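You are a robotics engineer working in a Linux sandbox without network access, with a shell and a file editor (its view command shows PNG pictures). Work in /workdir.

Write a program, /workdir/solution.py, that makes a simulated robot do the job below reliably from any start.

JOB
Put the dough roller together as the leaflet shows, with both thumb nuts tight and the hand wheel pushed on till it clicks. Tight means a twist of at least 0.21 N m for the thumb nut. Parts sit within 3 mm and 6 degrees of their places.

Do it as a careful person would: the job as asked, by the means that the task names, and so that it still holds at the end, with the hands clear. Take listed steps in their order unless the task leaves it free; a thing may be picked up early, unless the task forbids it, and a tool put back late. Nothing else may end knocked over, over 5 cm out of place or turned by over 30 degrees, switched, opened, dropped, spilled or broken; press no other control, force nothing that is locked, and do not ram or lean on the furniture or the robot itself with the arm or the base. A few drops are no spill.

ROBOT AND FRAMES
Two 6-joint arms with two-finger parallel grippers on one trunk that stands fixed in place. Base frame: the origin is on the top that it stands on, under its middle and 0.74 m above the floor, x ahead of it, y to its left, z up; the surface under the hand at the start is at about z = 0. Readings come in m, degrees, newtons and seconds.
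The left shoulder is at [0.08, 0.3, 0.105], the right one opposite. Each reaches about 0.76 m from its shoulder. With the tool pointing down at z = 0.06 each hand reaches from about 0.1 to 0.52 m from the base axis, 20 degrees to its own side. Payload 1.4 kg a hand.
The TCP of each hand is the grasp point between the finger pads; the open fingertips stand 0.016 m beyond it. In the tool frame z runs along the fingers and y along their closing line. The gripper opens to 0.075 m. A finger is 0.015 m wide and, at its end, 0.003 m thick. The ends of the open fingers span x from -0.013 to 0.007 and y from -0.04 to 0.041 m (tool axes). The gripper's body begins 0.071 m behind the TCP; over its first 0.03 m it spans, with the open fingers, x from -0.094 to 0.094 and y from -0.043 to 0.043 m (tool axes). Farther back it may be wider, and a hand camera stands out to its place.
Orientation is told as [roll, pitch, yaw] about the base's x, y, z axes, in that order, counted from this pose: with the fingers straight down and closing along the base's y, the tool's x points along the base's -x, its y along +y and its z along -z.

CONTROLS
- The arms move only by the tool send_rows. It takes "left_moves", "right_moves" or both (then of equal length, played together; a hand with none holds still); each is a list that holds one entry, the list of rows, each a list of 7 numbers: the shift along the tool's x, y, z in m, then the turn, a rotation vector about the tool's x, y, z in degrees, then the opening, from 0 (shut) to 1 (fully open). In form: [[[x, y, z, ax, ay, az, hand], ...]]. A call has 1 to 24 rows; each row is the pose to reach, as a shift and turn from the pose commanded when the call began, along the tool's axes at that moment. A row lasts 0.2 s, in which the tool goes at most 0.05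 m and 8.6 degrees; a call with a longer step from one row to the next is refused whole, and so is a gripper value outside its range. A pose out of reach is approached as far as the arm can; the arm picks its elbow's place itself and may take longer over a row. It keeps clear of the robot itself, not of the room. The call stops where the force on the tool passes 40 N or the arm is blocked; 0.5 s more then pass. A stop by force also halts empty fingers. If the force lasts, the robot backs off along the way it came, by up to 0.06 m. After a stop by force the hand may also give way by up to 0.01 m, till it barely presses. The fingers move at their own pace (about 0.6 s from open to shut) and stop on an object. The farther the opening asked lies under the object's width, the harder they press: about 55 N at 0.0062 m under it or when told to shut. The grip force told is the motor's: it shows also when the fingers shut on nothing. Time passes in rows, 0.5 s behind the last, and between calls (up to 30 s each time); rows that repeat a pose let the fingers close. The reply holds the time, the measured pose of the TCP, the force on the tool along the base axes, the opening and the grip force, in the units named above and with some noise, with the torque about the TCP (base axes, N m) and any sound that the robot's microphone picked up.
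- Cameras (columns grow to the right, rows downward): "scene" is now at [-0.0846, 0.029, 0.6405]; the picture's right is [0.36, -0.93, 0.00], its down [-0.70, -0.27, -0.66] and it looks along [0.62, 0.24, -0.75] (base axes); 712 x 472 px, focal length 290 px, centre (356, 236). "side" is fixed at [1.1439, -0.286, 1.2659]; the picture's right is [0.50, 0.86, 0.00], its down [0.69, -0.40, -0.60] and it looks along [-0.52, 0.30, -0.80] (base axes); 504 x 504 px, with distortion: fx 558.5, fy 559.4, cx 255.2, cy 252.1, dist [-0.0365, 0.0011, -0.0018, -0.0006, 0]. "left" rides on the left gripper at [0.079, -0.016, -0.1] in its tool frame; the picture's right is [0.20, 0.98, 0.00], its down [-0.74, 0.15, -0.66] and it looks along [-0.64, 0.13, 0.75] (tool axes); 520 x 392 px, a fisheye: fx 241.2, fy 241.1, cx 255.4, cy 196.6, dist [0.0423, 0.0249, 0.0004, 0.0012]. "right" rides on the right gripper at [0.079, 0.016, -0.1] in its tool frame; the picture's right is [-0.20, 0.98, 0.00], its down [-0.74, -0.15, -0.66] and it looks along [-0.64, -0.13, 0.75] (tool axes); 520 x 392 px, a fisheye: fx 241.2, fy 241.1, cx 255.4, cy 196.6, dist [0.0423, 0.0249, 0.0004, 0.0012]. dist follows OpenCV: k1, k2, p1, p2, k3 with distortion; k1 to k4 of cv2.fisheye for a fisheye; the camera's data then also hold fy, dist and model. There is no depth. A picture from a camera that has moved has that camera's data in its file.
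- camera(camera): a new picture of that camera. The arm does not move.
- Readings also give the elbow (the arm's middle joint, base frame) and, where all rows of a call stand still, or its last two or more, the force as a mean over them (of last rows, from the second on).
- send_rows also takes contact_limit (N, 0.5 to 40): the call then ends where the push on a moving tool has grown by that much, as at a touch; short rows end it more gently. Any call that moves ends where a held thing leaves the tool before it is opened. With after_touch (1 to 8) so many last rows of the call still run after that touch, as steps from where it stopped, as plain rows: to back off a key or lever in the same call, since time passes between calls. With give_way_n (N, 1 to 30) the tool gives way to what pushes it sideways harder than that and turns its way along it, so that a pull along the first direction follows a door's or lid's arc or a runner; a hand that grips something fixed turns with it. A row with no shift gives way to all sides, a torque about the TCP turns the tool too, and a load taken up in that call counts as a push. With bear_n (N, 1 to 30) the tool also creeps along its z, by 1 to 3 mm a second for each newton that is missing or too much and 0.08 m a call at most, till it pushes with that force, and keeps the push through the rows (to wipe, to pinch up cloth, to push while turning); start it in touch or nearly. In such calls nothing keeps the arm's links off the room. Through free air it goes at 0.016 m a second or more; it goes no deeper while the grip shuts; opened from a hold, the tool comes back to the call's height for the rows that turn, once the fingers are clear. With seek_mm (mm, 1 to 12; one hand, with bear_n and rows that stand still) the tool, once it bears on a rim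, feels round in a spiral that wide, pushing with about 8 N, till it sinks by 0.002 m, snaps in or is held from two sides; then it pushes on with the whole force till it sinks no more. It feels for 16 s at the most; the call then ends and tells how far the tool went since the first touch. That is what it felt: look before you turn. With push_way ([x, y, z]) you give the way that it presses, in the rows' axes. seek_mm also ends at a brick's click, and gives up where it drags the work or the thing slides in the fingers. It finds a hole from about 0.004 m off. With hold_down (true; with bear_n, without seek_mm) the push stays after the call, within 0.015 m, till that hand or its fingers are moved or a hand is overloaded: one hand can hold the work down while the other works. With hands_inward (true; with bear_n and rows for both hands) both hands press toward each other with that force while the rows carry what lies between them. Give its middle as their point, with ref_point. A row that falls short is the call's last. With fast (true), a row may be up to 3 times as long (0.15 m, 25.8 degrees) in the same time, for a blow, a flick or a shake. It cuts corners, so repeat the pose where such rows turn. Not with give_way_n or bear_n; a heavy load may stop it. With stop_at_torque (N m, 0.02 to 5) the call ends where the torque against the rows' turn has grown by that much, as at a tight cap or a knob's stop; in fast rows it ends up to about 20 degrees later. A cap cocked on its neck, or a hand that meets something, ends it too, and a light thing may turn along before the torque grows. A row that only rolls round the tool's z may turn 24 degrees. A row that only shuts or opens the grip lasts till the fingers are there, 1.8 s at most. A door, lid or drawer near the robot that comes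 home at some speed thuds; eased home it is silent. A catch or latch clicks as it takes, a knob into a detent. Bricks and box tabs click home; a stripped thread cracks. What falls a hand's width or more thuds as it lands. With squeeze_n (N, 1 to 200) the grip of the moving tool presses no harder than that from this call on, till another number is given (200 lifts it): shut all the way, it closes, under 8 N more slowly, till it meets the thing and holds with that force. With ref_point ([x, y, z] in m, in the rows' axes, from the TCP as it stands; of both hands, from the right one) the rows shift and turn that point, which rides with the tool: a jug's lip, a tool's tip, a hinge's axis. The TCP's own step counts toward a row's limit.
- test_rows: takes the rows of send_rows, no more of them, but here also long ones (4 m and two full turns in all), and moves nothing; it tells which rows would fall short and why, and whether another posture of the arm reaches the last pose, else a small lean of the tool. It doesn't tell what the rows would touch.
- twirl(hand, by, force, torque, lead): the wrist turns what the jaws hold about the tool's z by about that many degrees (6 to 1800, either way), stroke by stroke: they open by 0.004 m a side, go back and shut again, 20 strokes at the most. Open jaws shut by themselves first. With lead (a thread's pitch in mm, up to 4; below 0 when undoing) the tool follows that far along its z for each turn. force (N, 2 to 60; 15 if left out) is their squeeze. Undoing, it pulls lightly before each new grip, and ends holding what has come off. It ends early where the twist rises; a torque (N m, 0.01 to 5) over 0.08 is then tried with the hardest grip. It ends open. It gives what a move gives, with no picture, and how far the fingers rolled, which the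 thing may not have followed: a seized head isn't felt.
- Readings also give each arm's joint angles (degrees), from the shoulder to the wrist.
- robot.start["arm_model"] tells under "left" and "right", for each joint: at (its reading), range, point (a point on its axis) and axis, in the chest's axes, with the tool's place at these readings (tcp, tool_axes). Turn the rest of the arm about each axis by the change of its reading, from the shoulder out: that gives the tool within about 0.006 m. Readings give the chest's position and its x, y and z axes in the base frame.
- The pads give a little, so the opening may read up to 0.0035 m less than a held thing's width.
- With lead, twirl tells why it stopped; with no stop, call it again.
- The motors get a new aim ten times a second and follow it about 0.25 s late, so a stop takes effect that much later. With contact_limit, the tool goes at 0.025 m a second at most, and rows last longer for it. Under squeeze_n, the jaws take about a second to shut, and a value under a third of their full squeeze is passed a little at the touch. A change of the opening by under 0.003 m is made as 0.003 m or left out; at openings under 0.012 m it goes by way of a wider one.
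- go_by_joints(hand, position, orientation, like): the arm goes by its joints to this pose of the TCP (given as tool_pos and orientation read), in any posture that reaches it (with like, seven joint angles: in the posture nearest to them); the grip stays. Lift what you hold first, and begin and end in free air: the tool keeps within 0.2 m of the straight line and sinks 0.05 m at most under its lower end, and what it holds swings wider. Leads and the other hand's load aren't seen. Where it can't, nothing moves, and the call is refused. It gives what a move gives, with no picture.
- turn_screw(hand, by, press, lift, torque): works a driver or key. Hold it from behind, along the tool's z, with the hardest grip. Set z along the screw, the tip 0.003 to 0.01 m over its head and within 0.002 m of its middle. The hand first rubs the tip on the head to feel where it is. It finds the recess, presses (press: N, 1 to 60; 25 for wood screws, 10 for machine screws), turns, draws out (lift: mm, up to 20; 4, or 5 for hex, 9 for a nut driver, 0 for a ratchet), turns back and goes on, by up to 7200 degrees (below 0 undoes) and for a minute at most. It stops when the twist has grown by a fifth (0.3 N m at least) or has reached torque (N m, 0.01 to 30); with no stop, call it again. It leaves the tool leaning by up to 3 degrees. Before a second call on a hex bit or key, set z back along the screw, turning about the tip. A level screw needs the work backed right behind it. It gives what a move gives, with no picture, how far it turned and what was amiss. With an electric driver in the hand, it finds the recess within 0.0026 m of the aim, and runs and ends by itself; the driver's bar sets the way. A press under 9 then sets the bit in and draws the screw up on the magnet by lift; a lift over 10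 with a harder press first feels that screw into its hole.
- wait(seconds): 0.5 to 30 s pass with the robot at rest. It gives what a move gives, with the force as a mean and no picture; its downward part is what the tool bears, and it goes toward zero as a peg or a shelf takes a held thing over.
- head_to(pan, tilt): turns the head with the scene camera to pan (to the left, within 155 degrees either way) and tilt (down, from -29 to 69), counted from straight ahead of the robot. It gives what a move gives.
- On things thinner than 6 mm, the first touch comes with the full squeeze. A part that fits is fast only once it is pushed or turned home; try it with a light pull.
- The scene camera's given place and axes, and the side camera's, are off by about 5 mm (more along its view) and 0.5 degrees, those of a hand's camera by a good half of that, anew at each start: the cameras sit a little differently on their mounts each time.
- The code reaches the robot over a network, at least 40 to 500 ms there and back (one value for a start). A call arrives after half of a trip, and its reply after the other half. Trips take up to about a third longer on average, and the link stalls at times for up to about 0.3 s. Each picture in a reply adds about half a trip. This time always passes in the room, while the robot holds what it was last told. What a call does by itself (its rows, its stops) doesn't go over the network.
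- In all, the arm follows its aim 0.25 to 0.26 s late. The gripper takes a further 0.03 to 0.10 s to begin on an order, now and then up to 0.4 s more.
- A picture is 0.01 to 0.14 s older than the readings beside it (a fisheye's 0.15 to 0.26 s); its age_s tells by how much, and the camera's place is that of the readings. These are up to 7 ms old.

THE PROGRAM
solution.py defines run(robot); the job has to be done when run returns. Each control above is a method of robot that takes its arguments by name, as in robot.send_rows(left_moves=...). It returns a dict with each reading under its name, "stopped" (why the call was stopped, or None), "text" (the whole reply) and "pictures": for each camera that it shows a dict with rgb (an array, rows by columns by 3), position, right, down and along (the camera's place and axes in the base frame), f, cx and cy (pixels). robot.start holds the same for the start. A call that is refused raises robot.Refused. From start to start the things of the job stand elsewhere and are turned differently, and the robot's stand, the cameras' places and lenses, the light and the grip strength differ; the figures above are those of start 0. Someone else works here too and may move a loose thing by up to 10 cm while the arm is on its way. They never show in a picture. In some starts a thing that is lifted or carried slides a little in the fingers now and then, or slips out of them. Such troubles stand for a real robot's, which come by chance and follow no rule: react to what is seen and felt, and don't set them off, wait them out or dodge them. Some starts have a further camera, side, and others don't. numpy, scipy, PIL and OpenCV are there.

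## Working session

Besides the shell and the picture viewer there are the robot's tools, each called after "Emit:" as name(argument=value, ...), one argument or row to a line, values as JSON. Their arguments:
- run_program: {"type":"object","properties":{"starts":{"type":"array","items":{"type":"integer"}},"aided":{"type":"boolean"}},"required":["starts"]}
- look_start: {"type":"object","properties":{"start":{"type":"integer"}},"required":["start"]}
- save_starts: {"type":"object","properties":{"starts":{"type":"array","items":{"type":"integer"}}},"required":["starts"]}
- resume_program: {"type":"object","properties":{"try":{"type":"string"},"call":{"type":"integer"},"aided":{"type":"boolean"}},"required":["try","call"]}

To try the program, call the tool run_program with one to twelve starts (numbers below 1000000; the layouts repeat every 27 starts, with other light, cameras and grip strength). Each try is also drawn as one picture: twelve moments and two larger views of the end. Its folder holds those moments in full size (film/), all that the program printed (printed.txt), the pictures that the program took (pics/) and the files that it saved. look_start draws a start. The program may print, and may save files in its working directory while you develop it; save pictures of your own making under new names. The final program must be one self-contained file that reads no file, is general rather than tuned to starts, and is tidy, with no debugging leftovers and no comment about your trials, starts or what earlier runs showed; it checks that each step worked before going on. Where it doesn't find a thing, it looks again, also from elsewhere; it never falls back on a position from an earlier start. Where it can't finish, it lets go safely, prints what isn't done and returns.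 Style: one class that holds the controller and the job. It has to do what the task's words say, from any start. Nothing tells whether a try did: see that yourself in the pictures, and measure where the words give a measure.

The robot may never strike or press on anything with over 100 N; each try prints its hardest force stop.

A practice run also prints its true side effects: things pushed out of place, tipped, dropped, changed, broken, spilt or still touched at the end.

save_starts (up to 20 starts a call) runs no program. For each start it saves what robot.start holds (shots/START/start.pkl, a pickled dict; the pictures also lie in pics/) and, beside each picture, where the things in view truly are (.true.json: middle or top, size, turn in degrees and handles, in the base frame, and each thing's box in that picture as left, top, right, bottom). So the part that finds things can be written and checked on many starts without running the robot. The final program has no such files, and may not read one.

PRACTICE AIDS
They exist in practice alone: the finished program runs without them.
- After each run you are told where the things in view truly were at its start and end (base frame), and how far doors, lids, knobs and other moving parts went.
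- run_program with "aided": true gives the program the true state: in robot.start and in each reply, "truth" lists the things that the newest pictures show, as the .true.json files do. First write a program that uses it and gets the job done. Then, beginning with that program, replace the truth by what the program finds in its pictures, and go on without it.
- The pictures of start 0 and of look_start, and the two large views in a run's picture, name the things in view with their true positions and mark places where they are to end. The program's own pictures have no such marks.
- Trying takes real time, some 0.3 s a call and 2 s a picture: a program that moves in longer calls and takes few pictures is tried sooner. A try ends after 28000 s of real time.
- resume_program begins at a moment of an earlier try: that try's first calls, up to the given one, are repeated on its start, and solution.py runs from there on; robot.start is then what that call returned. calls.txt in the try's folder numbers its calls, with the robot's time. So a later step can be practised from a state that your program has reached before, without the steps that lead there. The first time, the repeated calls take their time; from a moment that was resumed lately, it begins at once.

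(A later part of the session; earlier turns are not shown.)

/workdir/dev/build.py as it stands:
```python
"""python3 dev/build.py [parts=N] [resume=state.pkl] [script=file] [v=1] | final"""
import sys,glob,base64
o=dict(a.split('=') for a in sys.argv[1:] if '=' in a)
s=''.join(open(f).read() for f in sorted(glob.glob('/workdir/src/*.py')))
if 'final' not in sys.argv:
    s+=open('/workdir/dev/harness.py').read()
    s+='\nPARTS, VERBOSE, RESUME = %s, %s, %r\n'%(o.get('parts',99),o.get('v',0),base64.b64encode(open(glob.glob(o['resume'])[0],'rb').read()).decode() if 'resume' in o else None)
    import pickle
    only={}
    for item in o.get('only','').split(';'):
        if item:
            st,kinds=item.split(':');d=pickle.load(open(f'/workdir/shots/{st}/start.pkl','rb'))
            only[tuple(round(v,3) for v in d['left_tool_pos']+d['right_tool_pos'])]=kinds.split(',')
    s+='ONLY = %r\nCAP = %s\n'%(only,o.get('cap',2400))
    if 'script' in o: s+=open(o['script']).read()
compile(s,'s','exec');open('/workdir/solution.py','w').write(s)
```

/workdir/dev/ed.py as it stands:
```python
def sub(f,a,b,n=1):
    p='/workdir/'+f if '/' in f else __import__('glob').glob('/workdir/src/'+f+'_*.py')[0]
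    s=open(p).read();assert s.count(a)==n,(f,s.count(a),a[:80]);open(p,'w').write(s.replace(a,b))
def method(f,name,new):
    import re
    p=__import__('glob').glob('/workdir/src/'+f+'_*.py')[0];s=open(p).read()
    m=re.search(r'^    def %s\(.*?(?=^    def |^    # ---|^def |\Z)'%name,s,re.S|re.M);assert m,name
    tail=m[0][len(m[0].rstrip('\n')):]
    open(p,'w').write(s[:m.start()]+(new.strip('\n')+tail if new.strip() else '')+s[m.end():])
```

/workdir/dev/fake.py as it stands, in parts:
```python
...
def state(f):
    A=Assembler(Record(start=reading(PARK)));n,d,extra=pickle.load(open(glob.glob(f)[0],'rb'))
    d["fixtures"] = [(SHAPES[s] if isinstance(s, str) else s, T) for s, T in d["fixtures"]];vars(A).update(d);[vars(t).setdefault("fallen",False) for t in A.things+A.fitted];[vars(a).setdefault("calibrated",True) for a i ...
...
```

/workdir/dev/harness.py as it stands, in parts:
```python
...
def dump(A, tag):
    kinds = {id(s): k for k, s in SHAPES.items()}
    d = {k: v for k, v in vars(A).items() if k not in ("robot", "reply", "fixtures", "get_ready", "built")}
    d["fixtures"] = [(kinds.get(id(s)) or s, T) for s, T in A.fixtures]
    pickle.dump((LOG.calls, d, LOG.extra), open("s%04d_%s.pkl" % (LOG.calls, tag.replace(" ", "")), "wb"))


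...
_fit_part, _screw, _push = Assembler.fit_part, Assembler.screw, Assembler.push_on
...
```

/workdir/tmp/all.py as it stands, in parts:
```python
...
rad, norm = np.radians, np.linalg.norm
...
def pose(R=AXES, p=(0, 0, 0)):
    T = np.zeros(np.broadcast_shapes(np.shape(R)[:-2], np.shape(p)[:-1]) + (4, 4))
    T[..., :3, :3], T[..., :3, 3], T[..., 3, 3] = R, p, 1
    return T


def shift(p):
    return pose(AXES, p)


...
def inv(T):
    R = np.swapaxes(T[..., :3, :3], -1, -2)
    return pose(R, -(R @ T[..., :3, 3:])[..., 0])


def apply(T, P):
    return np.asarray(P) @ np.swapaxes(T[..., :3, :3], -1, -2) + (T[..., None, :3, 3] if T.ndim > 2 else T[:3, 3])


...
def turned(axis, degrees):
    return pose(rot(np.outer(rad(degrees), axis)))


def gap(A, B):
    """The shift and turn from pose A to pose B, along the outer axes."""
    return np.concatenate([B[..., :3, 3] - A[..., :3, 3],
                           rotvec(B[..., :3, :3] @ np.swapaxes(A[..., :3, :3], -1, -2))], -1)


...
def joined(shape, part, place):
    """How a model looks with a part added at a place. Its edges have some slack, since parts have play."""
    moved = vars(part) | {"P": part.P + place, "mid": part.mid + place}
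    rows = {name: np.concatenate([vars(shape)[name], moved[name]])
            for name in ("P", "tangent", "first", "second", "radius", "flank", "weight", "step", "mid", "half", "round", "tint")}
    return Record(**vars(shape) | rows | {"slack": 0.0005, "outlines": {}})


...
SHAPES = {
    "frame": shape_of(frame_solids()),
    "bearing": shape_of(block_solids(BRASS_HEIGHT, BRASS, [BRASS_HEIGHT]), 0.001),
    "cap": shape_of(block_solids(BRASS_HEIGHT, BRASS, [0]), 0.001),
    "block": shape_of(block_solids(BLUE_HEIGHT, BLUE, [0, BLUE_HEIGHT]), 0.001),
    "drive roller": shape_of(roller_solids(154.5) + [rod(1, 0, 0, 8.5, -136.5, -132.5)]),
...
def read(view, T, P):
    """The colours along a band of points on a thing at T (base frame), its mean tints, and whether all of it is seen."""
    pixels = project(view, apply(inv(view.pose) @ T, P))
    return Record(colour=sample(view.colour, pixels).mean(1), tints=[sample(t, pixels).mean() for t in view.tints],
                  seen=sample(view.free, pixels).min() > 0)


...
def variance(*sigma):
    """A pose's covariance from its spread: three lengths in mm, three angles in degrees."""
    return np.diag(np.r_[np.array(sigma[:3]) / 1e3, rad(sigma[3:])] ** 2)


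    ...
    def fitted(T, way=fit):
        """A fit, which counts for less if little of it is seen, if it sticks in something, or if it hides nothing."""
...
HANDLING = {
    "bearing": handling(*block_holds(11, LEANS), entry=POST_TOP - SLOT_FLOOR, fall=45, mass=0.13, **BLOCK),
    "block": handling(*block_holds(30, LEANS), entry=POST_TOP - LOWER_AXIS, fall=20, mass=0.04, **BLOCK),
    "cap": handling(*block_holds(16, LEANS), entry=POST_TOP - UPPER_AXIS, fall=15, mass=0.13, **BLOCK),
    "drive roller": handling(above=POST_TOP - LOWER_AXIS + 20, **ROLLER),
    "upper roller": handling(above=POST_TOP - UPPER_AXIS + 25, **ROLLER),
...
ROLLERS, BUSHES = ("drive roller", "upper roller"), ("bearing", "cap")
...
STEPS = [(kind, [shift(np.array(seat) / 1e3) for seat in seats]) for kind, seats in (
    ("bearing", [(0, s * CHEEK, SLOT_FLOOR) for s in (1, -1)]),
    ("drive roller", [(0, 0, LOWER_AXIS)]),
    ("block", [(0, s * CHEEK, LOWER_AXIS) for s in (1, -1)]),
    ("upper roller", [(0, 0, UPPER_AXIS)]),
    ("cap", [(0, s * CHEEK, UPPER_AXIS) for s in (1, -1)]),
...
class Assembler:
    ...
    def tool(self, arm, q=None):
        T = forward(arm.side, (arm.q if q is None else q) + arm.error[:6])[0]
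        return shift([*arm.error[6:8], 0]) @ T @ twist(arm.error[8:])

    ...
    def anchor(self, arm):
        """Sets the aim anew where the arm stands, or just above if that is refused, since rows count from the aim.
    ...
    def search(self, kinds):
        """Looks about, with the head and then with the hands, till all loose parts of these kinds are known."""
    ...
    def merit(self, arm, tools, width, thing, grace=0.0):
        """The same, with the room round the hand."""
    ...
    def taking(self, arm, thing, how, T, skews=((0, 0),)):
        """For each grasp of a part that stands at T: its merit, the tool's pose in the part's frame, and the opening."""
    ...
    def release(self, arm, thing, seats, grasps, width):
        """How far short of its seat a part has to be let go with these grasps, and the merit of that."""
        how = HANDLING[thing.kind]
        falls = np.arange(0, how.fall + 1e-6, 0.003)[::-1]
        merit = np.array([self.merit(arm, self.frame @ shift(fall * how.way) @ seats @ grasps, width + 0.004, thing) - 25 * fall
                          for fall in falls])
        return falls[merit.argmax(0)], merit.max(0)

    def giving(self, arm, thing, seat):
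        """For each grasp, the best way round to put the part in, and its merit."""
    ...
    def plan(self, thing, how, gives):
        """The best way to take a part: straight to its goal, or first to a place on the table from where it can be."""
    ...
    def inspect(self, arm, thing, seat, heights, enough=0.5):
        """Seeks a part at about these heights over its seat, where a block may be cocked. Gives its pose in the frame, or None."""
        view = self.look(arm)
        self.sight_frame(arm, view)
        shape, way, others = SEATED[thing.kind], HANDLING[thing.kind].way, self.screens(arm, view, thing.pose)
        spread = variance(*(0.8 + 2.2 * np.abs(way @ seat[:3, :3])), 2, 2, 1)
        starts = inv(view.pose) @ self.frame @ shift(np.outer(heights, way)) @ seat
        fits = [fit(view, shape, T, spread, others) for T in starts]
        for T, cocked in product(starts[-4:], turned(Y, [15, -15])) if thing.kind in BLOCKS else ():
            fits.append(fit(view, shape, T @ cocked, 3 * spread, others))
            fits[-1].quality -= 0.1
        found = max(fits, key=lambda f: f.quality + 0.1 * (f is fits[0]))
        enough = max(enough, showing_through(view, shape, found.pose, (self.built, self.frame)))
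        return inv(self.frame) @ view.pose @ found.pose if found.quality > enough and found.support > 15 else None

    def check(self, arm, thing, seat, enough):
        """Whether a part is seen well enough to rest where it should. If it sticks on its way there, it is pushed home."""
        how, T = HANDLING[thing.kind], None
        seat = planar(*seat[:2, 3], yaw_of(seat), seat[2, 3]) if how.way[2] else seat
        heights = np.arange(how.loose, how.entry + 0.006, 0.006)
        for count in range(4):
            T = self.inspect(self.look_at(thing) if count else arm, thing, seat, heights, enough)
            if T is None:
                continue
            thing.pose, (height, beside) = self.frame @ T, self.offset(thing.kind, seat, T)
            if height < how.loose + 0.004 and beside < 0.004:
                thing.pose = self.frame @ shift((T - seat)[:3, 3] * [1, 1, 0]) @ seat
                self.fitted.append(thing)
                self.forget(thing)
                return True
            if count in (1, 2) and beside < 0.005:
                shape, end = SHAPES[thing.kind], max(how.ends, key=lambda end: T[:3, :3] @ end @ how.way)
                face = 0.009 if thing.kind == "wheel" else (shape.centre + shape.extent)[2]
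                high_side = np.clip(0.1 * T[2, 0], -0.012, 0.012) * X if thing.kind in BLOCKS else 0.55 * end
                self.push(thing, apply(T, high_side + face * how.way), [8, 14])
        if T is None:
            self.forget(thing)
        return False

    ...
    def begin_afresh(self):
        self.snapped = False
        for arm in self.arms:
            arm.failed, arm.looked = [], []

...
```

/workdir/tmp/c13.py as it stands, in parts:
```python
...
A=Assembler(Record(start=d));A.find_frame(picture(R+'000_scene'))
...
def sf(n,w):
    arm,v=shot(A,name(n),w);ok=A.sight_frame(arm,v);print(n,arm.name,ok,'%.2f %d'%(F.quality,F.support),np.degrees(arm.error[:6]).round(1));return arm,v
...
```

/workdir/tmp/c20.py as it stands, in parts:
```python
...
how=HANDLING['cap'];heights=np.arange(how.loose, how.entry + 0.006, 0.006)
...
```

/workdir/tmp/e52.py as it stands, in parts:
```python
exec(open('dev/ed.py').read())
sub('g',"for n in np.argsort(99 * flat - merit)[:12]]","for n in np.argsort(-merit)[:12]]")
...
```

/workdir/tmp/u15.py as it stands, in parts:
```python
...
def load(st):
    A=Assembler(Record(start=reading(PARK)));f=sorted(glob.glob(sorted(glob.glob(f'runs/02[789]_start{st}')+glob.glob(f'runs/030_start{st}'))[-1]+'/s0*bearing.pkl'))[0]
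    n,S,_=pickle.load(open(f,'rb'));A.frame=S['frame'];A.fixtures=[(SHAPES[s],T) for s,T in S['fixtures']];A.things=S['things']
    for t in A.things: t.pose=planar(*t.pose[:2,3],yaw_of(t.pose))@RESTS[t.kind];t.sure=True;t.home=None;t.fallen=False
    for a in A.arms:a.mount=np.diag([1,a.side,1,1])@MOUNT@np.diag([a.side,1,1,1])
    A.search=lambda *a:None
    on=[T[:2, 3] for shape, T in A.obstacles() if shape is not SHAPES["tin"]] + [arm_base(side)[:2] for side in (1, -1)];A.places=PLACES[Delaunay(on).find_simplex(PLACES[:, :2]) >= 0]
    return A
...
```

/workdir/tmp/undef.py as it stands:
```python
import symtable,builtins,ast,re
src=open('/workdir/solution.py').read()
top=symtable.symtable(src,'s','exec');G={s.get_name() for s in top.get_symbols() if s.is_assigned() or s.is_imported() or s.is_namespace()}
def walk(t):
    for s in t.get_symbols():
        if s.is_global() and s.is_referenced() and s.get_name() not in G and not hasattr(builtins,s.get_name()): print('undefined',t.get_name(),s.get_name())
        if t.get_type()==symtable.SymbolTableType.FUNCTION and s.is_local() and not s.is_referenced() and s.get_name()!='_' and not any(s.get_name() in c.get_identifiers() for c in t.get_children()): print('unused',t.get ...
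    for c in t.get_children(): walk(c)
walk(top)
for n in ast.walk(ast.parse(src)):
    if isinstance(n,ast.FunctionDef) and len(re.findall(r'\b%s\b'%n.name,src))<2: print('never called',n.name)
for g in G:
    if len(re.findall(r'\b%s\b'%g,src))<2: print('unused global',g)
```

```bash
cd /workdir; sed -e 's/162/172/g' tmp/c13.py > tmp/c25.py; cat >> tmp/c25.py <<'EOF'
A.things=[t for t in A.things if t.kind not in ROLLERS+('block',)]
for kind,seats in STEPS[:4]:
    for s in seats: A.built=joined(A.built,SHAPES[kind],s[:3,3]);A.fitted.append(Record(kind=kind,pose=A.frame@s,fallen=True))
sf(252,.075)
seat=STEPS[4][1][0];A.things.append(Record(kind='cap',pose=A.frame@seat,fallen=True,home=None,sure=True))
kinds = {id(s): k for k, s in SHAPES.items()}
d = {k: v for k, v in vars(A).items() if k not in ("robot", "reply", "fixtures", "built")}
d["fixtures"] = [(kinds.get(id(s)) or s, T) for s, T in A.fixtures]
pickle.dump((246,d,None),open('tmp/s172.pkl','wb'))
EOF
python3 tmp/c25.py
cat > tmp/sc172.py <<'EOF'

def script(A, extra):
    for arm in A.arms: A.anchor(arm)
    for t in A.fitted: A.built = joined(A.built, SHAPES[t.kind], (inv(A.frame) @ t.pose)[:3, 3])
    print("check", A.check(A.arms[0], A.things[-1], STEPS[4][1][0], 0.55))
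EOF
python3 dev/build.py cap=4200 resume=tmp/s172.pkl script=tmp/sc172.py
```

```text
0 left True 0.83 1231 [ 0.4  0.3 -0.2  2.1 -3.3 -0.4]
9 right True 0.58 534 [ 1.9 -0.9 -0.5  0.8 -0.7 -0.9]
   known beari(615,40,9|1.0|0) cap(372,-177,9|1.0|0) cap(292,-161,9|1.0|0)
252 left True 0.79 956 [ 0.6  0.3 -0.1  2.2 -3.1 -0.2]
```

Emit:
resume_program(
  try="049_start172",
  call=246,
)

```text
start 172: the program ran to its end; ended at 589 s after 31 calls; force stops 0; side effects: none; picture: runs/051_start172/film.png
truly, at the start (base frame, m): 
truly, at the end (base frame, m): 
 251 PUSH cap [ -7.74 116.06 151.3 ]
 264 PUSH cap [ -7.14 116.34 151.63]
check False
```

```bash
cd /workdir; cut -c1-220 runs/051_start172/log.txt; ls runs/051_start172
```

```text
 249     sight left built q 0.71 n 441 [ 0.01 -0.01 -0.   -0.   -0.    0.  ] err [ 0.55  0.25 -0.1   2.3  -3.12 -0.09] [ 4.32 -0.54] [ 0.25 -0.47  0.12  0.09  0.11  0.36]
 249   inspect cap q [0.48 0.48 0.53 0.38 0.39] n 116 [-0.72  0.71 11.72  0.5  17.86  0.16]
 249   look_at cap [402.88 255.5  129.02]
 249       route left 1 to [-21.  -5.  93.  65.  -1.  98.]
 251     sight left built q 0.73 n 984 [ 0. -0. -0.  0.  0. -0.] err [ 0.43  0.17  0.    2.32 -3.12 -0.21] [4.66 0.2 ] [-0.04 -0.81 -0.05  0.08 -0.05  0.03]
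 251   inspect cap q [0.33 0.36 0.2  0.28 0.23] n 83 [-1.93 -0.26 11.61 -1.05 16.7   0.44]
 251   PUSH cap [ -7.74 116.06 151.3 ]
 251       route left 1 to [ -9.   7.  75.  75.   7. -10.]
 253     sight left built q 0.72 n 756 [ 0. -0.  0. -0.  0.  0.] err [ 0.38  0.1   0.04  2.35 -3.1  -0.21] [4.97 0.12] [ 0.13 -0.86 -0.6  -0.01 -0.03  0.22]
 254     trim False [ 0.88 -0.09  1.92 -0.13 -0.89 -0.03] -> [ 0.88 -0.09  1.92 -0.13 -0.89 -0.03]
 255     sight left built q 0.74 n 904 [ 0. -0.  0. -0.  0.  0.] err [ 0.38  0.08  0.07  2.34 -3.09 -0.2 ] [5.02 0.1 ] [ 0.42 -0.85 -0.34 -0.05 -0.    0.27]
 256     trim False [ 1.   -0.31  2.28  0.06 -0.41 -0.09] -> [ 1.   -0.31  2.28  0.06 -0.41 -0.09]
 259     press [ 0.  0. -8.] moved [ 0.39 -0.58  0.08  0.01 -0.1  -0.1 ] False
 261     press [  0.   0. -14.] moved [-0.52 -0.87  0.02 -0.    0.1  -0.1 ] False
 262   look_at cap [401.72 254.47 128.91]
 262       route left 2 to [ 13.  19.  72.  70. -40. -23.]
 264     sight left built q 0.75 n 682 [ 0. -0. -0.  0. -0.  0.] err [ 0.49  0.31 -0.17  2.35 -3.13 -0.12] [4.17 0.01] [-1.45  0.2  -0.39 -0.02 -0.05 -0.08]
 264   inspect cap q [0.32 0.46 0.34 0.27 0.33] n 122 [-1.28  0.22 11.94 -0.26 16.57 -0.17]
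 264   PUSH cap [ -7.14 116.34 151.63]
 264       route left 1 to [ -9.   7.  75.  75.   7. -10.]
 266     sight left built q 0.75 n 867 [ 0.  0. -0. -0.  0.  0.] err [ 0.49  0.3  -0.18  2.37 -3.12 -0.11] [ 4.14 -0.09] [ 0.15 -0.2  -0.53 -0.09 -0.06  0.09]
 267     trim False [ 1.06  0.29  0.24 -0.03  0.05  0.09] -> [ 1.06  0.29  0.24 -0.03  0.05  0.09]
 268     sight left built q 0.74 n 925 [ 0. -0.  0. -0.  0.  0.] err [ 0.48  0.29 -0.16  2.36 -3.12 -0.11] [ 4.15 -0.07] [ 0.33 -0.26 -0.42 -0.05 -0.08  0.16]
 269     trim False [-0.04  0.16  0.31 -0.01 -0.13  0.06] -> [-0.04  0.16  0.31 -0.01 -0.13  0.06]
 272     press [ 0.  0. -8.] moved [-0.2  -0.58  0.58  0.01 -0.1  -0.1 ] False
 274     press [  0.   0. -14.] moved [-0.01 -0.49 -0.38 -0.    0.1   0.  ] False
 275   look_at cap [402.35 254.98 129.24]
 275       route left 1 to [-20.  20.  63.  78.  22.  44.]
 277     sight left built q 0.74 n 839 [-0. -0. -0.  0. -0.  0.] err [ 0.54  0.3  -0.17  2.4  -3.18 -0.03] [ 4.32 -0.34] [-0.45  0.34  0.02  0.36 -0.06  0.08]
 277   inspect cap q [0.29 0.69 0.26 0.29 0.31] n 159 [-1.5   0.15 13.67 -1.32 15.55  0.16]
 277 check False
 277 END fitted 6 clock 588.5 real 1279
calls.txt
data.pkl
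film
film.png
log.txt
o0249.jpg
o0251.jpg
o0253.jpg
o0255.jpg
o0264.jpg
o0266.jpg
o0268.jpg
o0277.jpg
pics
printed.txt
s0277_end.pkl
solution.py
```

```bash
cd /workdir; python3 - <<'EOF'
import cv2,glob,numpy as np
fs=sorted(glob.glob('runs/051_start172/pics/*left.png'));print(fs)
ims=[cv2.imread(f)[::-1,::-1] for f in fs[-8:]]
W=np.vstack([np.hstack(ims[:4]),np.hstack(ims[4:8])]);cv2.imwrite('tmp/m.jpg',cv2.resize(W,None,fx=.9,fy=.9))
EOF
```

```text
['runs/051_start172/pics/293_left.png', 'runs/051_start172/pics/295_left.png', 'runs/051_start172/pics/297_left.png', 'runs/051_start172/pics/300_left.png', 'runs/051_start172/pics/309_left.png', 'runs/051_start172/pics/311_left.png', 'runs/051_start172/pics/313_left.png', 'runs/051_start172/pics/323_left.png']
```

View /workdir/tmp/m.jpg

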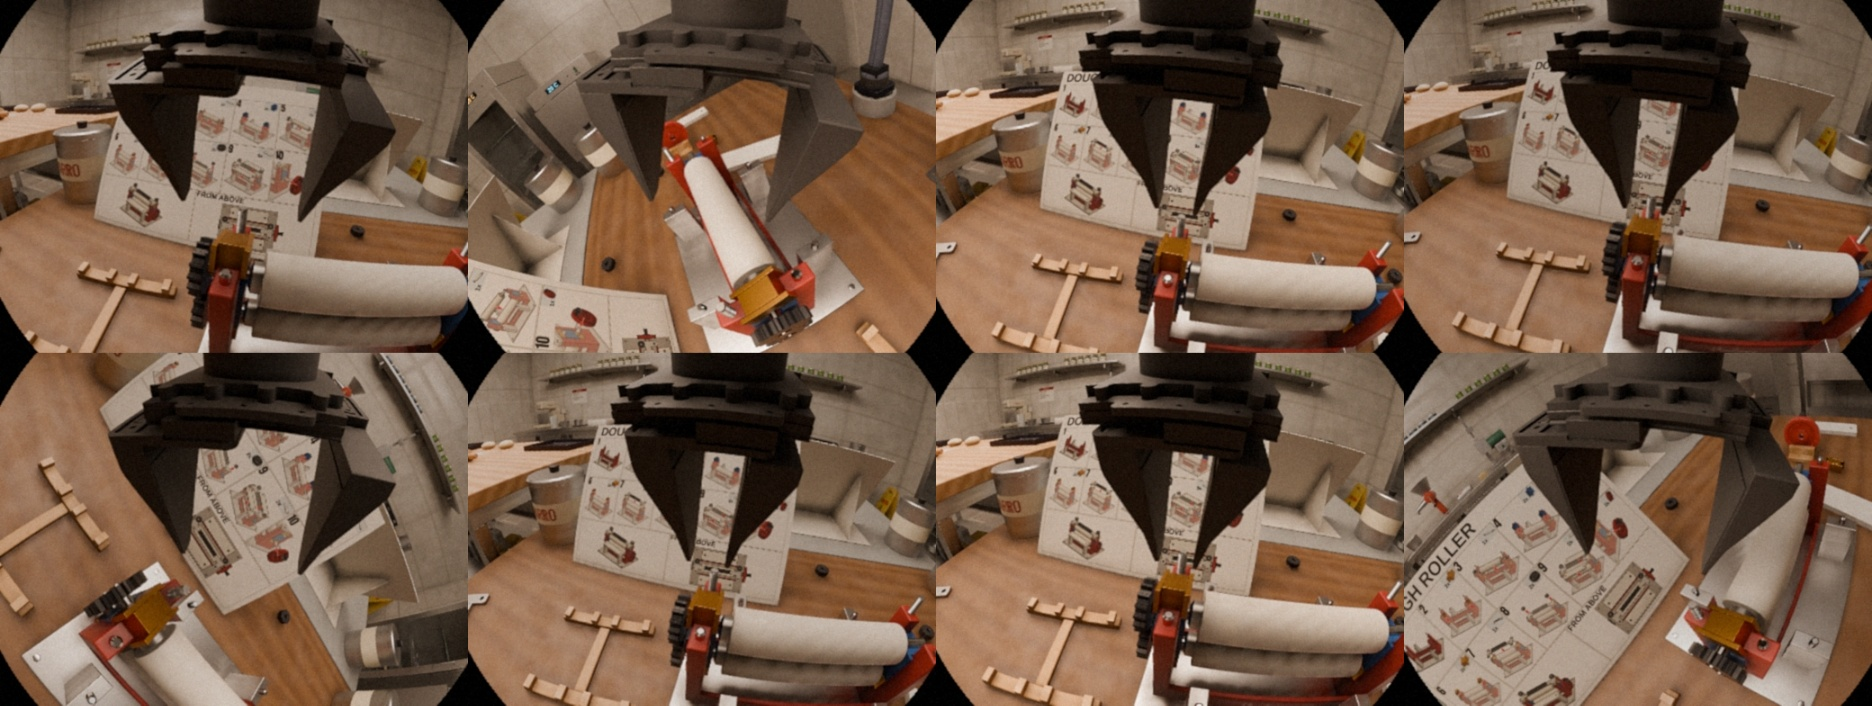

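```bash
cd /workdir; cat > tmp/sc172.py <<'EOF'

def script(A, extra):
    for arm in A.arms: A.anchor(arm)
    for t in A.fitted: A.built = joined(A.built, SHAPES[t.kind], (inv(A.frame) @ t.pose)[:3, 3])
    cap = A.things[-1]
    print("check", A.check(A.arms[0], cap, STEPS[4][1][0], 0.55))
    print("fit", _fit_part(A, "cap", STEPS[4][1][0]) is cap)
EOF
python3 dev/build.py cap=800 resume=tmp/s172.pkl script=tmp/sc172.py
```

```text
(no output)
```

Emit:
resume_program(
  try="049_start172",
  call=246,
)

```text
start 172: the program ran to its end; ended at 805 s after 127 calls; force stops 0; side effects: none; picture: runs/052_start172/film.png
truly, at the start (base frame, m): 
truly, at the end (base frame, m): bronze bush middle [0.42, 0.031, 0.06], turned -87.0 degrees; bronze bush middle [0.408, 0.26, 0.139], turned -87.0 degrees; gap block middle [0.408, 0.26, 0.094], turned -87.0 degrees; bronze bush middle [0.389, -0.176, 0.01], turned -101.0 degrees; gap block middle [0.421, 0.03, 0.094], turned 93.0 degrees; long roller middle [0.414, 0.139, 0.069], turned 3.0 degrees; short roller middle [0.414, 0.15, 0.116], turned 3.0 degrees; top bridge middle [0.248, 0.633, 0.011], turned 33.0 degrees; feed board middle [0.323, -0.054, 0.006], turned -16.0 degrees; feed board middle [0.428, -0.367, 0.006], turned 2.0 degrees; thumb nut middle [0.533, -0.16, 0.009], turned -117.0 degrees; thumb nut middle [0.682, 0.052, 0.009], turned 107.0 degrees; hand wheel middle [0.461, -0.233, 0.052], turned -179.0 degrees; spelt tin middle [0.63, 0.688, 0.091], turned -87.0 degrees; roller rest middle [0.375, 0.4, 0.011], turned -78.0 degrees; dough roller leaflet middle [0.646, 0.373, 0.133], turned -87.0 degrees
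 251 PUSH cap [ -7.61 115.8  150.1 ]
 266 PUSH cap [ -6.63 115.99 150.1 ]
check False
 293 HUNT cap [ 292.13 -161.16    0.  ]
```

```bash
cd /workdir; grep -v " sight .* built" runs/052_start172/log.txt | cut -c1-200 | sed -n '20,140p'
```

```text
 277   look_at cap [402.81 254.62 127.7 ]
 277       route left 1 to [-20.  20.  63.  77.  22.  43.]
 279   inspect cap q [0.37 0.35 0.37 0.3  0.29] n 74 [-0.74 -1.05 11.3  -7.46 15.11 -0.63]
 279 check False
 279 ===== cap [  0.  116.  117.3] clock 593.8 real 127
 279   chose merit -6.8 reach -3.2 in 1.1 s
 279   pick left cap at [402.95 253.74 128.6 ] yaw 2 merit -6.76 z [ 0.5   0.   -0.87] up [-0.26 -0.13  0.96] stop None
 279       route left 1 to [-9. 13. 71. 78.  1. 18.]
 281       sight left cap q 0.77 n 147 [-0.43  0.6   1.44  0.63  0.33 -0.23] err [ 0.55  0.47 -0.34  2.39 -3.22 -0.  ] [ 3.55 -0.22] [-0.13 -0.79  0.15  0.08 -0.09  0.18]
 281     confirm True cap True [402.52 254.34 130.03] up [-0.26 -0.12  0.96]
 282     trim False [ 0.43  0.6   1.82  0.06 -0.28  0.15] -> [ 0.43  0.6   1.82  0.06 -0.28  0.15]
 283     trim False [ 1.96  1.38  1.19  0.09 -0.21 -0.05] -> [ 1.96  1.38  1.19  0.09 -0.21 -0.05]
 286   picked False F [-4.  2. -4.] w 53.2
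 286     look_at cap [ 372.23 -177.37    0.  ]
 286         route left 1 to [100.  20.  62.  80.   0.   0.]
 287         route right 2 to [  38.   -7.  131.   26.  -10. -107.]
 290       sight right cap q 0.80 n 132 [-2.49  5.81  0.44  0.06  0.26 -1.85] err [ 1.59 -0.41 -0.27  0.17 -0.48 -1.13] [-8.02  0.13] [-0.06  0.63  0.93  0.03 -0.01 -0.  ]
 290     confirm True cap True [ 369.73 -171.56    0.44] up [-0.  0.  1.]
 290     look_at cap [ 292.13 -161.16    0.  ]
 290         route right 3 to [ -3.  -7. 139.  18.  40.  63.]
 293       sight right cap q 0.19 n 45 None err [ 1.59 -0.41 -0.27  0.17 -0.48 -1.13] [-8.02  0.13] [-0.  0.  0.  0. -0. -0.]
 293     confirm False cap False [ 292.13 -161.16    0.  ] up [0. 0. 1.]
 293     HUNT cap [ 292.13 -161.16    0.  ]
 293   chose merit -4.2 reach -0.0 in 1.0 s
 293   pick left cap at [ 369.73 -171.56    0.44] yaw -11 merit -4.16 z [ 0.57  0.   -0.82] up [-0.  0.  1.] stop None
 293       route right 1 to [-100.   20.   62.   80.    0.    0.]
 294       route left 2 to [-63.  57.  34.  63.  29. -46.]
 297       sight left cap q 0.80 n 156 [  3.1  -11.6    0.84  -1.08  -1.55   0.5 ] err [ 0.56  0.97 -0.86  2.47 -3.25  0.  ] [1.61 0.18] [ 1.46  0.57  1.65 -0.05  0.1   0.03]
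 297     confirm True cap True [ 372.84 -183.16    1.28] up [ 0.03 -0.01  1.  ]
 299     trim True [ 4.1  -0.04 -2.85  0.15 -0.27  0.25] -> [ 0.49  1.08 -3.75  0.2   0.65 -0.07]
 302     trim True [ 0.93 -0.24  5.34 -0.44 -0.27  0.36] -> [ 0.03  2.41 -2.48  0.08  0.26  0.15]
 304   picked True F [-4.  7. -3.] w 25.0
 304   put_in
 304       route left 2 to [-11.  -7.  99.  51.  11. -11.]
 306     held q 0.90 n 202 [ 0.78  0.39 -2.09 -0.02  0.97  0.2 ]
 308     held q 0.85 n 191 [ 0.43  0.1  -0.87 -0.3  -0.22 -0.22]
 311     trim True [ 7.79  1.32 -6.96 -0.2  -0.05 -0.08] -> [ 7.46  2.47 -6.27 -1.11 -0.71 -0.01]
 312     held q 0.88 n 198 [ 0.14 -0.07 -0.44 -0.01 -0.27  0.03]
 315     trim True [ 7.59  1.61 -7.08 -1.08 -0.28 -0.1 ] -> [ 7.31  0.64 -7.26 -2.28 -1.63 -0.26]
 316     held q 0.83 n 187 [ 0.03  0.02 -0.    0.05  0.23 -0.34]
 319     trim True [ 7.47  1.59 -7.32 -1.99 -1.89 -0.36] -> [ 7.42  1.24 -7.31 -1.91 -3.58 -0.25]
 319     let_down from [-8.07 -1.14 34.1   1.73  2.54  0.24]
 321       held q 0.85 n 191 [ 0.14  0.06 -0.11 -0.13  0.61  0.21]
 321       wiggle from [-7.48 -1.41 33.68  2.2   4.85  0.13] F [-11.   0.  12.] w 25.0
 324       held q 0.82 n 169 [ 0.19 -0.07 -0.52 -0.08  1.47 -0.15]
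 324     let_down False at [-8.14 -0.86 33.69 -0.02  0.03  0.17] F [-14.   0.  11.] w 25.0
 326     held q 0.82 n 185 [-0.04 -0.06 -0.04 -0.04  0.07  0.6 ]
 329     trim True [ 6.11  0.91 -7.6  -0.73 -2.34  0.39] -> [ 6.38  1.59 -7.62 -1.25 -4.28  0.29]
 330     held q 0.83 n 186 [ 0.04  0.03 -0.02  0.01  0.16 -0.22]
 333     trim True [ 6.05  0.94 -7.78 -1.05 -4.37 -0.01] -> [ 5.98  1.11 -7.59 -1.48 -4.09 -0.02]
 334     held q 0.83 n 187 [-0.01 -0.06 -0.05  0.11 -0.04 -0.05]
 337     trim True [ 5.94  0.96 -7.73 -1.34 -3.97  0.01] -> [ 5.8   0.98 -7.86 -2.21 -4.31 -0.06]
 338     held q 0.88 n 196 [-0.22  0.05  0.22  0.17 -0.06 -0.1 ]
 341     trim True [ 5.58  1.09 -7.83 -2.04 -4.31  0.04] -> [ 5.57  1.11 -8.17 -2.38 -4.12 -0.01]
 341     let_down from [-7.82 -1.08 34.97  2.19  3.07 -0.01]
 343       held q 0.88 n 198 [ 0.33 -0.03 -0.41 -0.09  0.38 -0.09]
 343       wiggle from [-7.44 -1.25 34.41  2.51  5.35  0.03] F [-10.   1.  14.] w 25.0
 346       held q 0.83 n 188 [ 0.17  0.1  -0.62  0.04  1.63 -0.02]
 346     let_down False at [-7.1  -0.23 33.15 -0.21 -0.19  0.04] F [-13.  -0.  12.] w 25.0
 348     held q 0.86 n 186 [-0.11 -0.01 -0.17 -0.25 -0.43  0.1 ]
 351     trim True [ 9.01  0.42 -7.83 -0.52 -1.16 -0.05] -> [ 8.79  0.33 -8.01 -1.78 -1.93 -0.36]
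 352     held q 0.84 n 183 [-0.04  0.04 -0.14 -0.19 -0.29  0.38]
 355     trim True [ 8.97  0.63 -8.   -2.15 -1.69 -0.14] -> [ 8.74  0.4  -7.67 -1.82 -1.97 -0.08]
 356     held q 0.83 n 180 [ 0.15  0.03 -0.06 -0.06  0.61 -0.06]
 359     trim True [ 8.99  0.59 -7.67 -1.81 -2.56 -0.2 ] -> [ 8.91  0.79 -7.93 -2.55 -3.19 -0.24]
 360     held q 0.83 n 187 [ 0.14 -0.    0.24  0.44  0.77 -0.66]
 363     trim True [ 8.94  0.56 -7.58 -1.69 -3.9  -0.5 ] -> [ 9.12  0.7  -8.13 -2.56 -3.22 -0.43]
 364     put_down
 364         route left 3 to [-64.  52.  49.  47.  35. -45.]
 367       held q 0.87 n 195 [-0.35 -0.13  0.44  0.32 -1.06  0.59]
 369       let_go
 372   put False
 372   chose merit -5.3 reach -0.0 in 0.5 s
 372   pick right cap at [ 379.72 -186.3     1.28] yaw -11 merit -5.26 z [ 0.42  0.   -0.91] up [ 0.03 -0.01  1.  ] stop (array([0.24, 0.14]), array([0., 0., 1.]))
 372       route left 2 to [100.  20.  62.  80.   0.   0.]
 373 dev stop
 373 END fitted 6 clock 798.7 real 650
```

```bash
cd /workdir; python3 - <<'EOF'
exec(open('dev/fake.py').read())
A,_=state('runs/051_start172/s0277_end.pkl');arm=A.arms[0]
arm.error[8:]=np.r_[np.array([0.42,-.85,-.34])/1e3,0,0,0]
for d in pickle.load(open('runs/051_start172/data.pkl','rb')):
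    if 255<d[0]<263 or 268<d[0]<276:
        T=inv(A.frame)@A.tool(arm,d[5]);print(d[0],(apply(T,[.001,0,.016])*1e3).round(1),T[:3,2].round(2),d[7])
EOF
```

```text
256 [ -8.6 116.6 169. ] [ 0.33 -0.   -0.94] [1.2, 0.1, -0.7]
257 [ -4.9 116.4 156.4] [ 0.37 -0.   -0.93] [1.5, -1.1, 4.5]
258 [ -5.6 116.4 155.1] [ 0.37 -0.   -0.93] [2.0, -0.7, 9.1]
259 [ -4.5 115.8 156.4] [ 0.37 -0.   -0.93] [-3.1, 1.0, -0.1]
260 [ -6.5 114.8 153.9] [ 0.36 -0.   -0.93] [0.2, 0.5, 13.6]
261 [ -5.1 115.  156.5] [ 0.37 -0.   -0.93] [0.2, 1.0, 3.6]
262 [ -5.1 115.7 206.4] [ 0.37 -0.   -0.93] [-2.6, 1.2, -3.7]
269 [ -7.2 115.5 171.2] [ 0.34 -0.   -0.94] [-0.5, -0.4, -0.8]
270 [ -5.5 115.  156.5] [ 0.37 -0.01 -0.93] [-1.0, -0.3, 1.7]
271 [ -6.6 113.9 155.2] [ 0.36 -0.01 -0.93] [-1.5, 0.4, 7.1]
272 [ -5.7 114.4 157.1] [ 0.37 -0.01 -0.93] [2.5, 0.8, 2.9]
273 [ -7.2 114.5 154.3] [ 0.36 -0.01 -0.93] [-0.8, 0.2, 12.2]
274 [ -5.8 113.9 156.7] [ 0.37 -0.01 -0.93] [-3.1, 1.5, -2.5]
275 [ -6.2 114.7 210.2] [ 0.38 -0.01 -0.93] [-1.8, 0.7, -2.1]
```

```bash
cd /workdir; cat > tmp/e53.py <<'EOF'
exec(open('dev/ed.py').read())
sub('h',"T @ cocked, 3 * spread, others))","T @ cocked, spread + variance(1.5, 0, 0, 0, 4, 0), others))")
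sub('h',"high_side + face * how.way), [8, 14])","high_side + face * how.way), [8 * count, 15 * count])")
EOF
python3 tmp/e53.py; python3 tmp/c20.py | cut -c70-200
cat > tmp/sc172.py <<'EOF'

def script(A, extra):
    for arm in A.arms: A.anchor(arm)
    for t in A.fitted: A.built = joined(A.built, SHAPES[t.kind], (inv(A.frame) @ t.pose)[:3, 3])
    cap = A.things[-1]
    A.things = [t for t in A.things if t is cap or t.kind not in BUSHES or abs(t.pose[0, 3] - .372) < .01]
    for t in A.things: t.sure = True
    if not A.check(A.arms[0], cap, STEPS[4][1][0], 0.55):
        print("fit", _fit_part(A, "cap", STEPS[4][1][0]) is cap)
EOF
python3 - <<'EOF'
exec(open('dev/fake.py').read())
A,_=state('runs/051_start172/s0277_end.pkl');cap=A.things[-1];seat=STEPS[4][1][0];A.begin_afresh();how=HANDLING['cap']
cap.pose=A.frame@shift([-.0013,0,.0117])@seat@turned(Y,[16.5])[0]
gives=[A.giving(a,cap,seat) for a in A.arms]
for sk in (((0,0),),how.skews):
  t=A.taking(A.arms[0],cap,how,cap.pose,sk)
  for n in np.argsort(-t.merit)[:6]: print(n,how.grasps[n][:3,2].round(2),'take %.1f give %.1f gape %.3f'%(t.merit[n],gives[0][1][n],t.gapes[n]),np.degrees(gap(how.grasps[n],t.tools[n])[3:]).round())
  print()
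p=A.plan(cap,how,gives);print(p.merit,p.last,p.gape,np.degrees(gap(p.grasp,p.tool)[3:]))
EOF
```

```text
 -0.2  0.1  0.1 -0. ]
5 -0.2  0.1 -0.  -0. ]
0.1  0.1 -0.  -0.3 -0. ]
 0.41] (array([-1. ,  0.6, 12. ,  0.2, 17.9,  0.2]), array([0.012 , 0.0012]))
 0.42] (array([-0.8, -0.2,  9.3, -0.6, 17.5, -0.4]), array([0.0093, 0.0008]))
 0.32] (array([-1.6,  0.6, 10.2,  0. , 16.8, -0.2]), array([0.0102, 0.0017]))
 0.21] (array([-2.2,  0. , 11.9, -0.2, 17.2, -0.2]), array([0.0119, 0.0022]))
 0.31] (array([-1.5, -0.4, 10.4, -1.1, 15.6,  0.4]), array([0.0104, 0.0015]))
 0.24] (array([-1.6, -0.3, 12. , -1.3, 16.6,  0. ]), array([0.012 , 0.0016]))
 0.24] (array([-1.5, -0.3, 12.4, -0.9, 16.4, -0. ]), array([0.0124, 0.0015]))
 0.35] (array([-0.6, -0.1, 10.7,  0.3, 15.6, -0. ]), array([0.0107, 0.0006]))
  0.2 ] (array([-1.4, -0.4, 10.8,  0.9, 14.2, -0.1]), array([0.0108, 0.0015]))
 0.43] (array([ 1. , -0.1,  7.8,  0.6, 14. ,  0.2]), array([0.0078, 0.001 ]))
 0.19] (array([-0.4, -0.5, 15.3,  0.7, 16.5,  0.2]), array([0.0153, 0.0007]))
 0.39] (array([-0.4, -0.1, 11.4,  0.5, 14.4,  0.3]), array([0.0114, 0.0004]))
 0.23] (array([-0.3, -0.5, 10.5,  0.5, 11.8, -0.1]), array([0.0105, 0.0006]))
 0.24] (array([-1.8, -0.2, 12. ,  1.2, 15.3,  0.1]), array([0.012 , 0.0018]))
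 0.23] (array([-0.6, -0.5, 10.8,  0.2, 15.6,  0.2]), array([0.0108, 0.0007]))
 0.35] (array([-1.6,  0.3, 12.4,  0.6, 16. , -0. ]), array([0.0124, 0.0016]))
 0.27] (array([-1.5,  0.5, 15.6,  5.3, 14.5, -0.4]), array([0.0156, 0.0015]))
1 -0.1] None
1 -0.1] None
 -0.1] None
0 [-0.71  0.   -0.71] take -inf give -inf gape 0.041 [0. 0. 0.]
1 [-0.64  0.   -0.77] take -inf give -inf gape 0.041 [0. 0. 0.]
2 [-0.57  0.   -0.82] take -inf give -inf gape 0.041 [0. 0. 0.]
3 [-0.5   0.   -0.87] take -inf give -inf gape 0.041 [0. 0. 0.]
4 [-0.42  0.   -0.91] take -inf give -inf gape 0.041 [0. 0. 0.]
5 [-0.34  0.   -0.94] take -inf give -inf gape 0.041 [0. 0. 0.]

16 [ 0.57  0.   -0.82] take -2.3 give -3.9 gape 0.041 [10. -0.  3.]
17 [ 0.64  0.   -0.77] take -2.5 give -4.2 gape 0.041 [10.  0.  3.]
18 [ 0.71  0.   -0.71] take -2.6 give -4.5 gape 0.041 [10. -0.  3.]
15 [ 0.5   0.   -0.87] take -2.6 give -3.6 gape 0.041 [10. -0.  3.]
19 [ 0.77  0.   -0.64] take -2.7 give -4.8 gape 0.041 [10.  0.  3.]
119 [-0.   -0.77 -0.64] take -2.8 give -inf gape 0.069 [-9.  0. 29.]

-6.170673066834312 True 0.0414 [ 9.5882 -0.      2.8402]
```

```bash
cd /workdir; python3 dev/build.py cap=700 resume=tmp/s172.pkl script=tmp/sc172.py
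```

```text
(no output)
```

Emit:
resume_program(
  try="049_start172",
  call=246,
)

```text
start 172: the program ran to its end; ended at 591 s after 32 calls; force stops 0; side effects: none; picture: runs/053_start172/film.png
truly, at the start (base frame, m): 
truly, at the end (base frame, m): 
 251 PUSH cap [ -7.67 115.84 150.34]
 265 PUSH cap [ -6.45 115.93 150.02]
```

```bash
cd /workdir; grep -v " sight .* built" runs/053_start172/log.txt | cut -c1-200
```

```text
 249   inspect cap q [0.45 0.51 0.5  0.39 0.4 ] n 108 [-0.82  0.64 12.13  0.33 17.16  0.04]
 249   look_at cap [402.79 255.42 129.43]
 249       route left 1 to [-21.  -5.  93.  65.  -1.  98.]
 251   inspect cap q [0.19 0.29 0.21 0.3  0.24] n 88 [-1.99 -0.47 10.62 -0.96 17.04  0.32]
 251   PUSH cap [ -7.67 115.84 150.34]
 251       route left 1 to [ -9.   7.  75.  75.   7. -11.]
 255     trim True [ 2.1   0.55  2.18 -0.23 -0.78 -0.02] -> [-0.46  1.11  1.69 -0.26 -0.08  0.09]
 257     trim False [ 0.3   0.37  1.36 -0.01 -0.29  0.13] -> [ 0.3   0.37  1.36 -0.01 -0.29  0.13]
 260     press [ 0.  0. -8.] moved [ 0.09 -0.86  0.37  0.1  -0.1  -0.16] False
 262     press [  0.   0. -15.] moved [-0.1  -0.   -0.18 -0.01  0.1   0.  ] False
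 263   look_at cap [401.67 254.26 127.92]
 263       route left 2 to [ 13.  20.  73.  69. -40. -23.]
 265   inspect cap q [0.24 0.43 0.25 0.21 0.28] n 113 [-0.73 -0.23 10.31 -0.37 16.94 -0.13]
 265   PUSH cap [ -6.45 115.93 150.02]
 265       route left 1 to [-3. 16. 64. 86. -6. -6.]
 268     trim False [-0.87 -0.81  2.28 -0.17 -0.54  0.03] -> [-0.87 -0.81  2.28 -0.17 -0.54  0.03]
 270     trim False [ 0.2  -0.58  1.1  -0.05 -0.26 -0.27] -> [ 0.2  -0.58  1.1  -0.05 -0.26 -0.27]
 273     press [  0.   0. -16.] moved [ -6.45   5.38 -14.75   1.77   3.94   0.27] False
 275     press [  0.   0. -30.] moved [-3.16  2.03 -5.29  0.39  1.44  0.27] False
 276   look_at cap [402.92 254.56 127.61]
 276       route left 1 to [-20.  20.  63.  77.  22.  44.]
 278   inspect cap q [0.45 0.29 0.34 0.32 0.35] n 85 [ 0.09 -0.08  0.78 -0.93  0.32 -0.52]
 278 check True
 278 END fitted 7 clock 591.3 real 125
```

```bash
cd /workdir; python3 - <<'EOF'
exec(open('dev/ed.py').read())
sub('h',"[8 * count, 15 * count])","[8 * count, 8 * count + 6])")
EOF
python3 dev/build.py final; python3 tmp/undef.py | grep -v unused | head; awk 'length>135' solution.py; diff tmp/solution_049.py solution.py; rm -rf tmp/src_054; cp -r src tmp/src_054; cp solution.py tmp/solution_054.py
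```

```text
never called __init__
1271c1271
<         seen = self.sight(fresh, view, self.built, self.frame, exact, 0.65, 400) is not None
---
>         seen = self.sight(fresh, view, self.built, self.frame, exact, 0.65 if arm.calibrated else 0.55, 350) is not None
1518c1518
<         falls = np.arange(0, how.fall + 1e-6, 0.003)
---
>         falls = np.arange(0, how.fall + 1e-6, 0.003)[::-1]
1593a1594
>         steep = how.grasps[:, :3, 2] @ lie_of(thing)[2, :3] < -0.55
1600c1601,1602
<         rough = rated(firsts) + rated(seconds) + 20 * room - norm(stops[:, :3, 3] - self.frame[:3, 3] + 0.15 * X, axis=1)
---
>         detour = norm(stops[:, :3, 3] - self.frame[:3, 3] + 0.15 * X, axis=1)
>         rough = rated(firsts) + rated(np.where(steep, seconds, -np.inf)) + 20 * room - detour
1821c1823
<         """Seeks a part at about these heights over its seat. Gives its pose in the frame, or None."""
---
>         """Seeks a part at about these heights over its seat, where a block may be cocked. Gives its pose in the frame, or None."""
1826c1828,1832
<         fits = [fit(view, shape, inv(view.pose) @ self.frame @ shift(h * way) @ seat, spread, others) for h in heights]
---
>         starts = inv(view.pose) @ self.frame @ shift(np.outer(heights, way)) @ seat
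>         fits = [fit(view, shape, T, spread, others) for T in starts]
>         for T, cocked in product(starts[-4:], turned(Y, [15, -15])) if thing.kind in BLOCKS else ():
>             fits.append(fit(view, shape, T @ cocked, spread + variance(1.5, 0, 0, 0, 4, 0), others))
>             fits[-1].quality -= 0.1
1846c1852
<             if count in (1, 2) and beside < 0.004:
---
>             if count in (1, 2) and beside < 0.005:
1849c1855,1856
<                 self.push(thing, apply(T, 0.55 * end) + face * how.way, [8, 14])
---
>                 high_side = np.clip(0.1 * T[2, 0], -0.012, 0.012) * X if thing.kind in BLOCKS else 0.55 * end
>                 self.push(thing, apply(T, high_side + face * how.way), [8 * count, 8 * count + 6])
1923,1924c1930,1931
<         way, slants = HANDLING[thing.kind].way, range(-40, 41, 10)
<         R = Rotation.from_euler("XYZ", list(product(slants, slants, range(0, 360, 30))), degrees=True).as_matrix()
---
>         way, slants, headings = HANDLING[thing.kind].way, range(-40, 41, 10), range(0, 360, 180 if thing.kind in BLOCKS else 30)
>         R = Rotation.from_euler("XYZ", list(product(slants, slants, headings)), degrees=True).as_matrix()
2057a2065
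>         self.forget(lost)
2069a2078
>         lost = None
2077c2086,2087
<             thing = len(self.things) < known and self.recover(plan.thing, seat)
---
>             lost = plan.thing if len(self.things) < known else lost
>             thing = lost and self.missing(family_of(lost.kind)) > 0 and self.recover(lost, seat)
```

```bash
cd /workdir; cat > tmp/c26.py <<'EOF'
exec(open('dev/fake.py').read())
import collections,re
C=collections.defaultdict(collections.Counter);MMDEG = np.array([1e3] * 3 + [180 / np.pi] * 3)
for run in sorted(glob.glob('runs/04[3458]_*')+glob.glob('runs/03[6-9]_*')):
    if not os.path.exists(run+'/data.pkl'): continue
    DATA=pickle.load(open(run+'/data.pkl','rb'));lines=open(run+'/log.txt').read().splitlines();states=sorted(glob.glob(run+'/s*_put.pkl'))
    for i,l in enumerate(lines):
        if 'let_down True' not in l: continue
        n=int(l.split()[0]);ss=[s for s in states if int(s.split('/')[-1][1:5])<n]
        if not ss: continue
        try: A,(name,seat)=state(ss[-1])
        except Exception as e: continue
        arm=A.arms[name=='right'];t=arm.held
        if len(arm.error)!=14: continue
        for l2 in lines[i::-1]:
            m=re.search(r'sight %s .* err \[(.*?)\] \[(.*?)\] \[(.*?)\]'%name,l2)
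            if m: arm.error=np.r_[rad(np.array(m[1].split(),float)),np.array(m[2].split(),float)/1e3,np.array(m[3].split(),float)/MMDEG];break
        g=[d[3] for d in DATA if d[1]==arm.side and d[0]<=n][-1]
        if g is None: continue
        t.grip=g;f,m=A.release(arm,t,seat[None],inv(g)[None],t.width)
        C[t.kind][round(f[0]*1e3) if np.isfinite(m[0]) else 'none']+=1
for k,c in C.items(): print(k,dict(c))
EOF
python3 tmp/c26.py
```

```text
bearing {18: 40, 15: 27, 21: 4, 12: 9, 0: 2, 6: 2, 9: 2, 3: 2}
drive roller {0: 43}
block {12: 7, 0: 40, 9: 18, 6: 12, 3: 8, 15: 1}
upper roller {0: 43}
cap {15: 63, 'none': 8, 9: 2, 12: 6}
bridge {3: 14, 0: 14, 6: 6, 'none': 1}
nut {0: 70}
plate {6: 13, 3: 8, 9: 43, 0: 6}
wheel {0: 31, 'none': 2}
```

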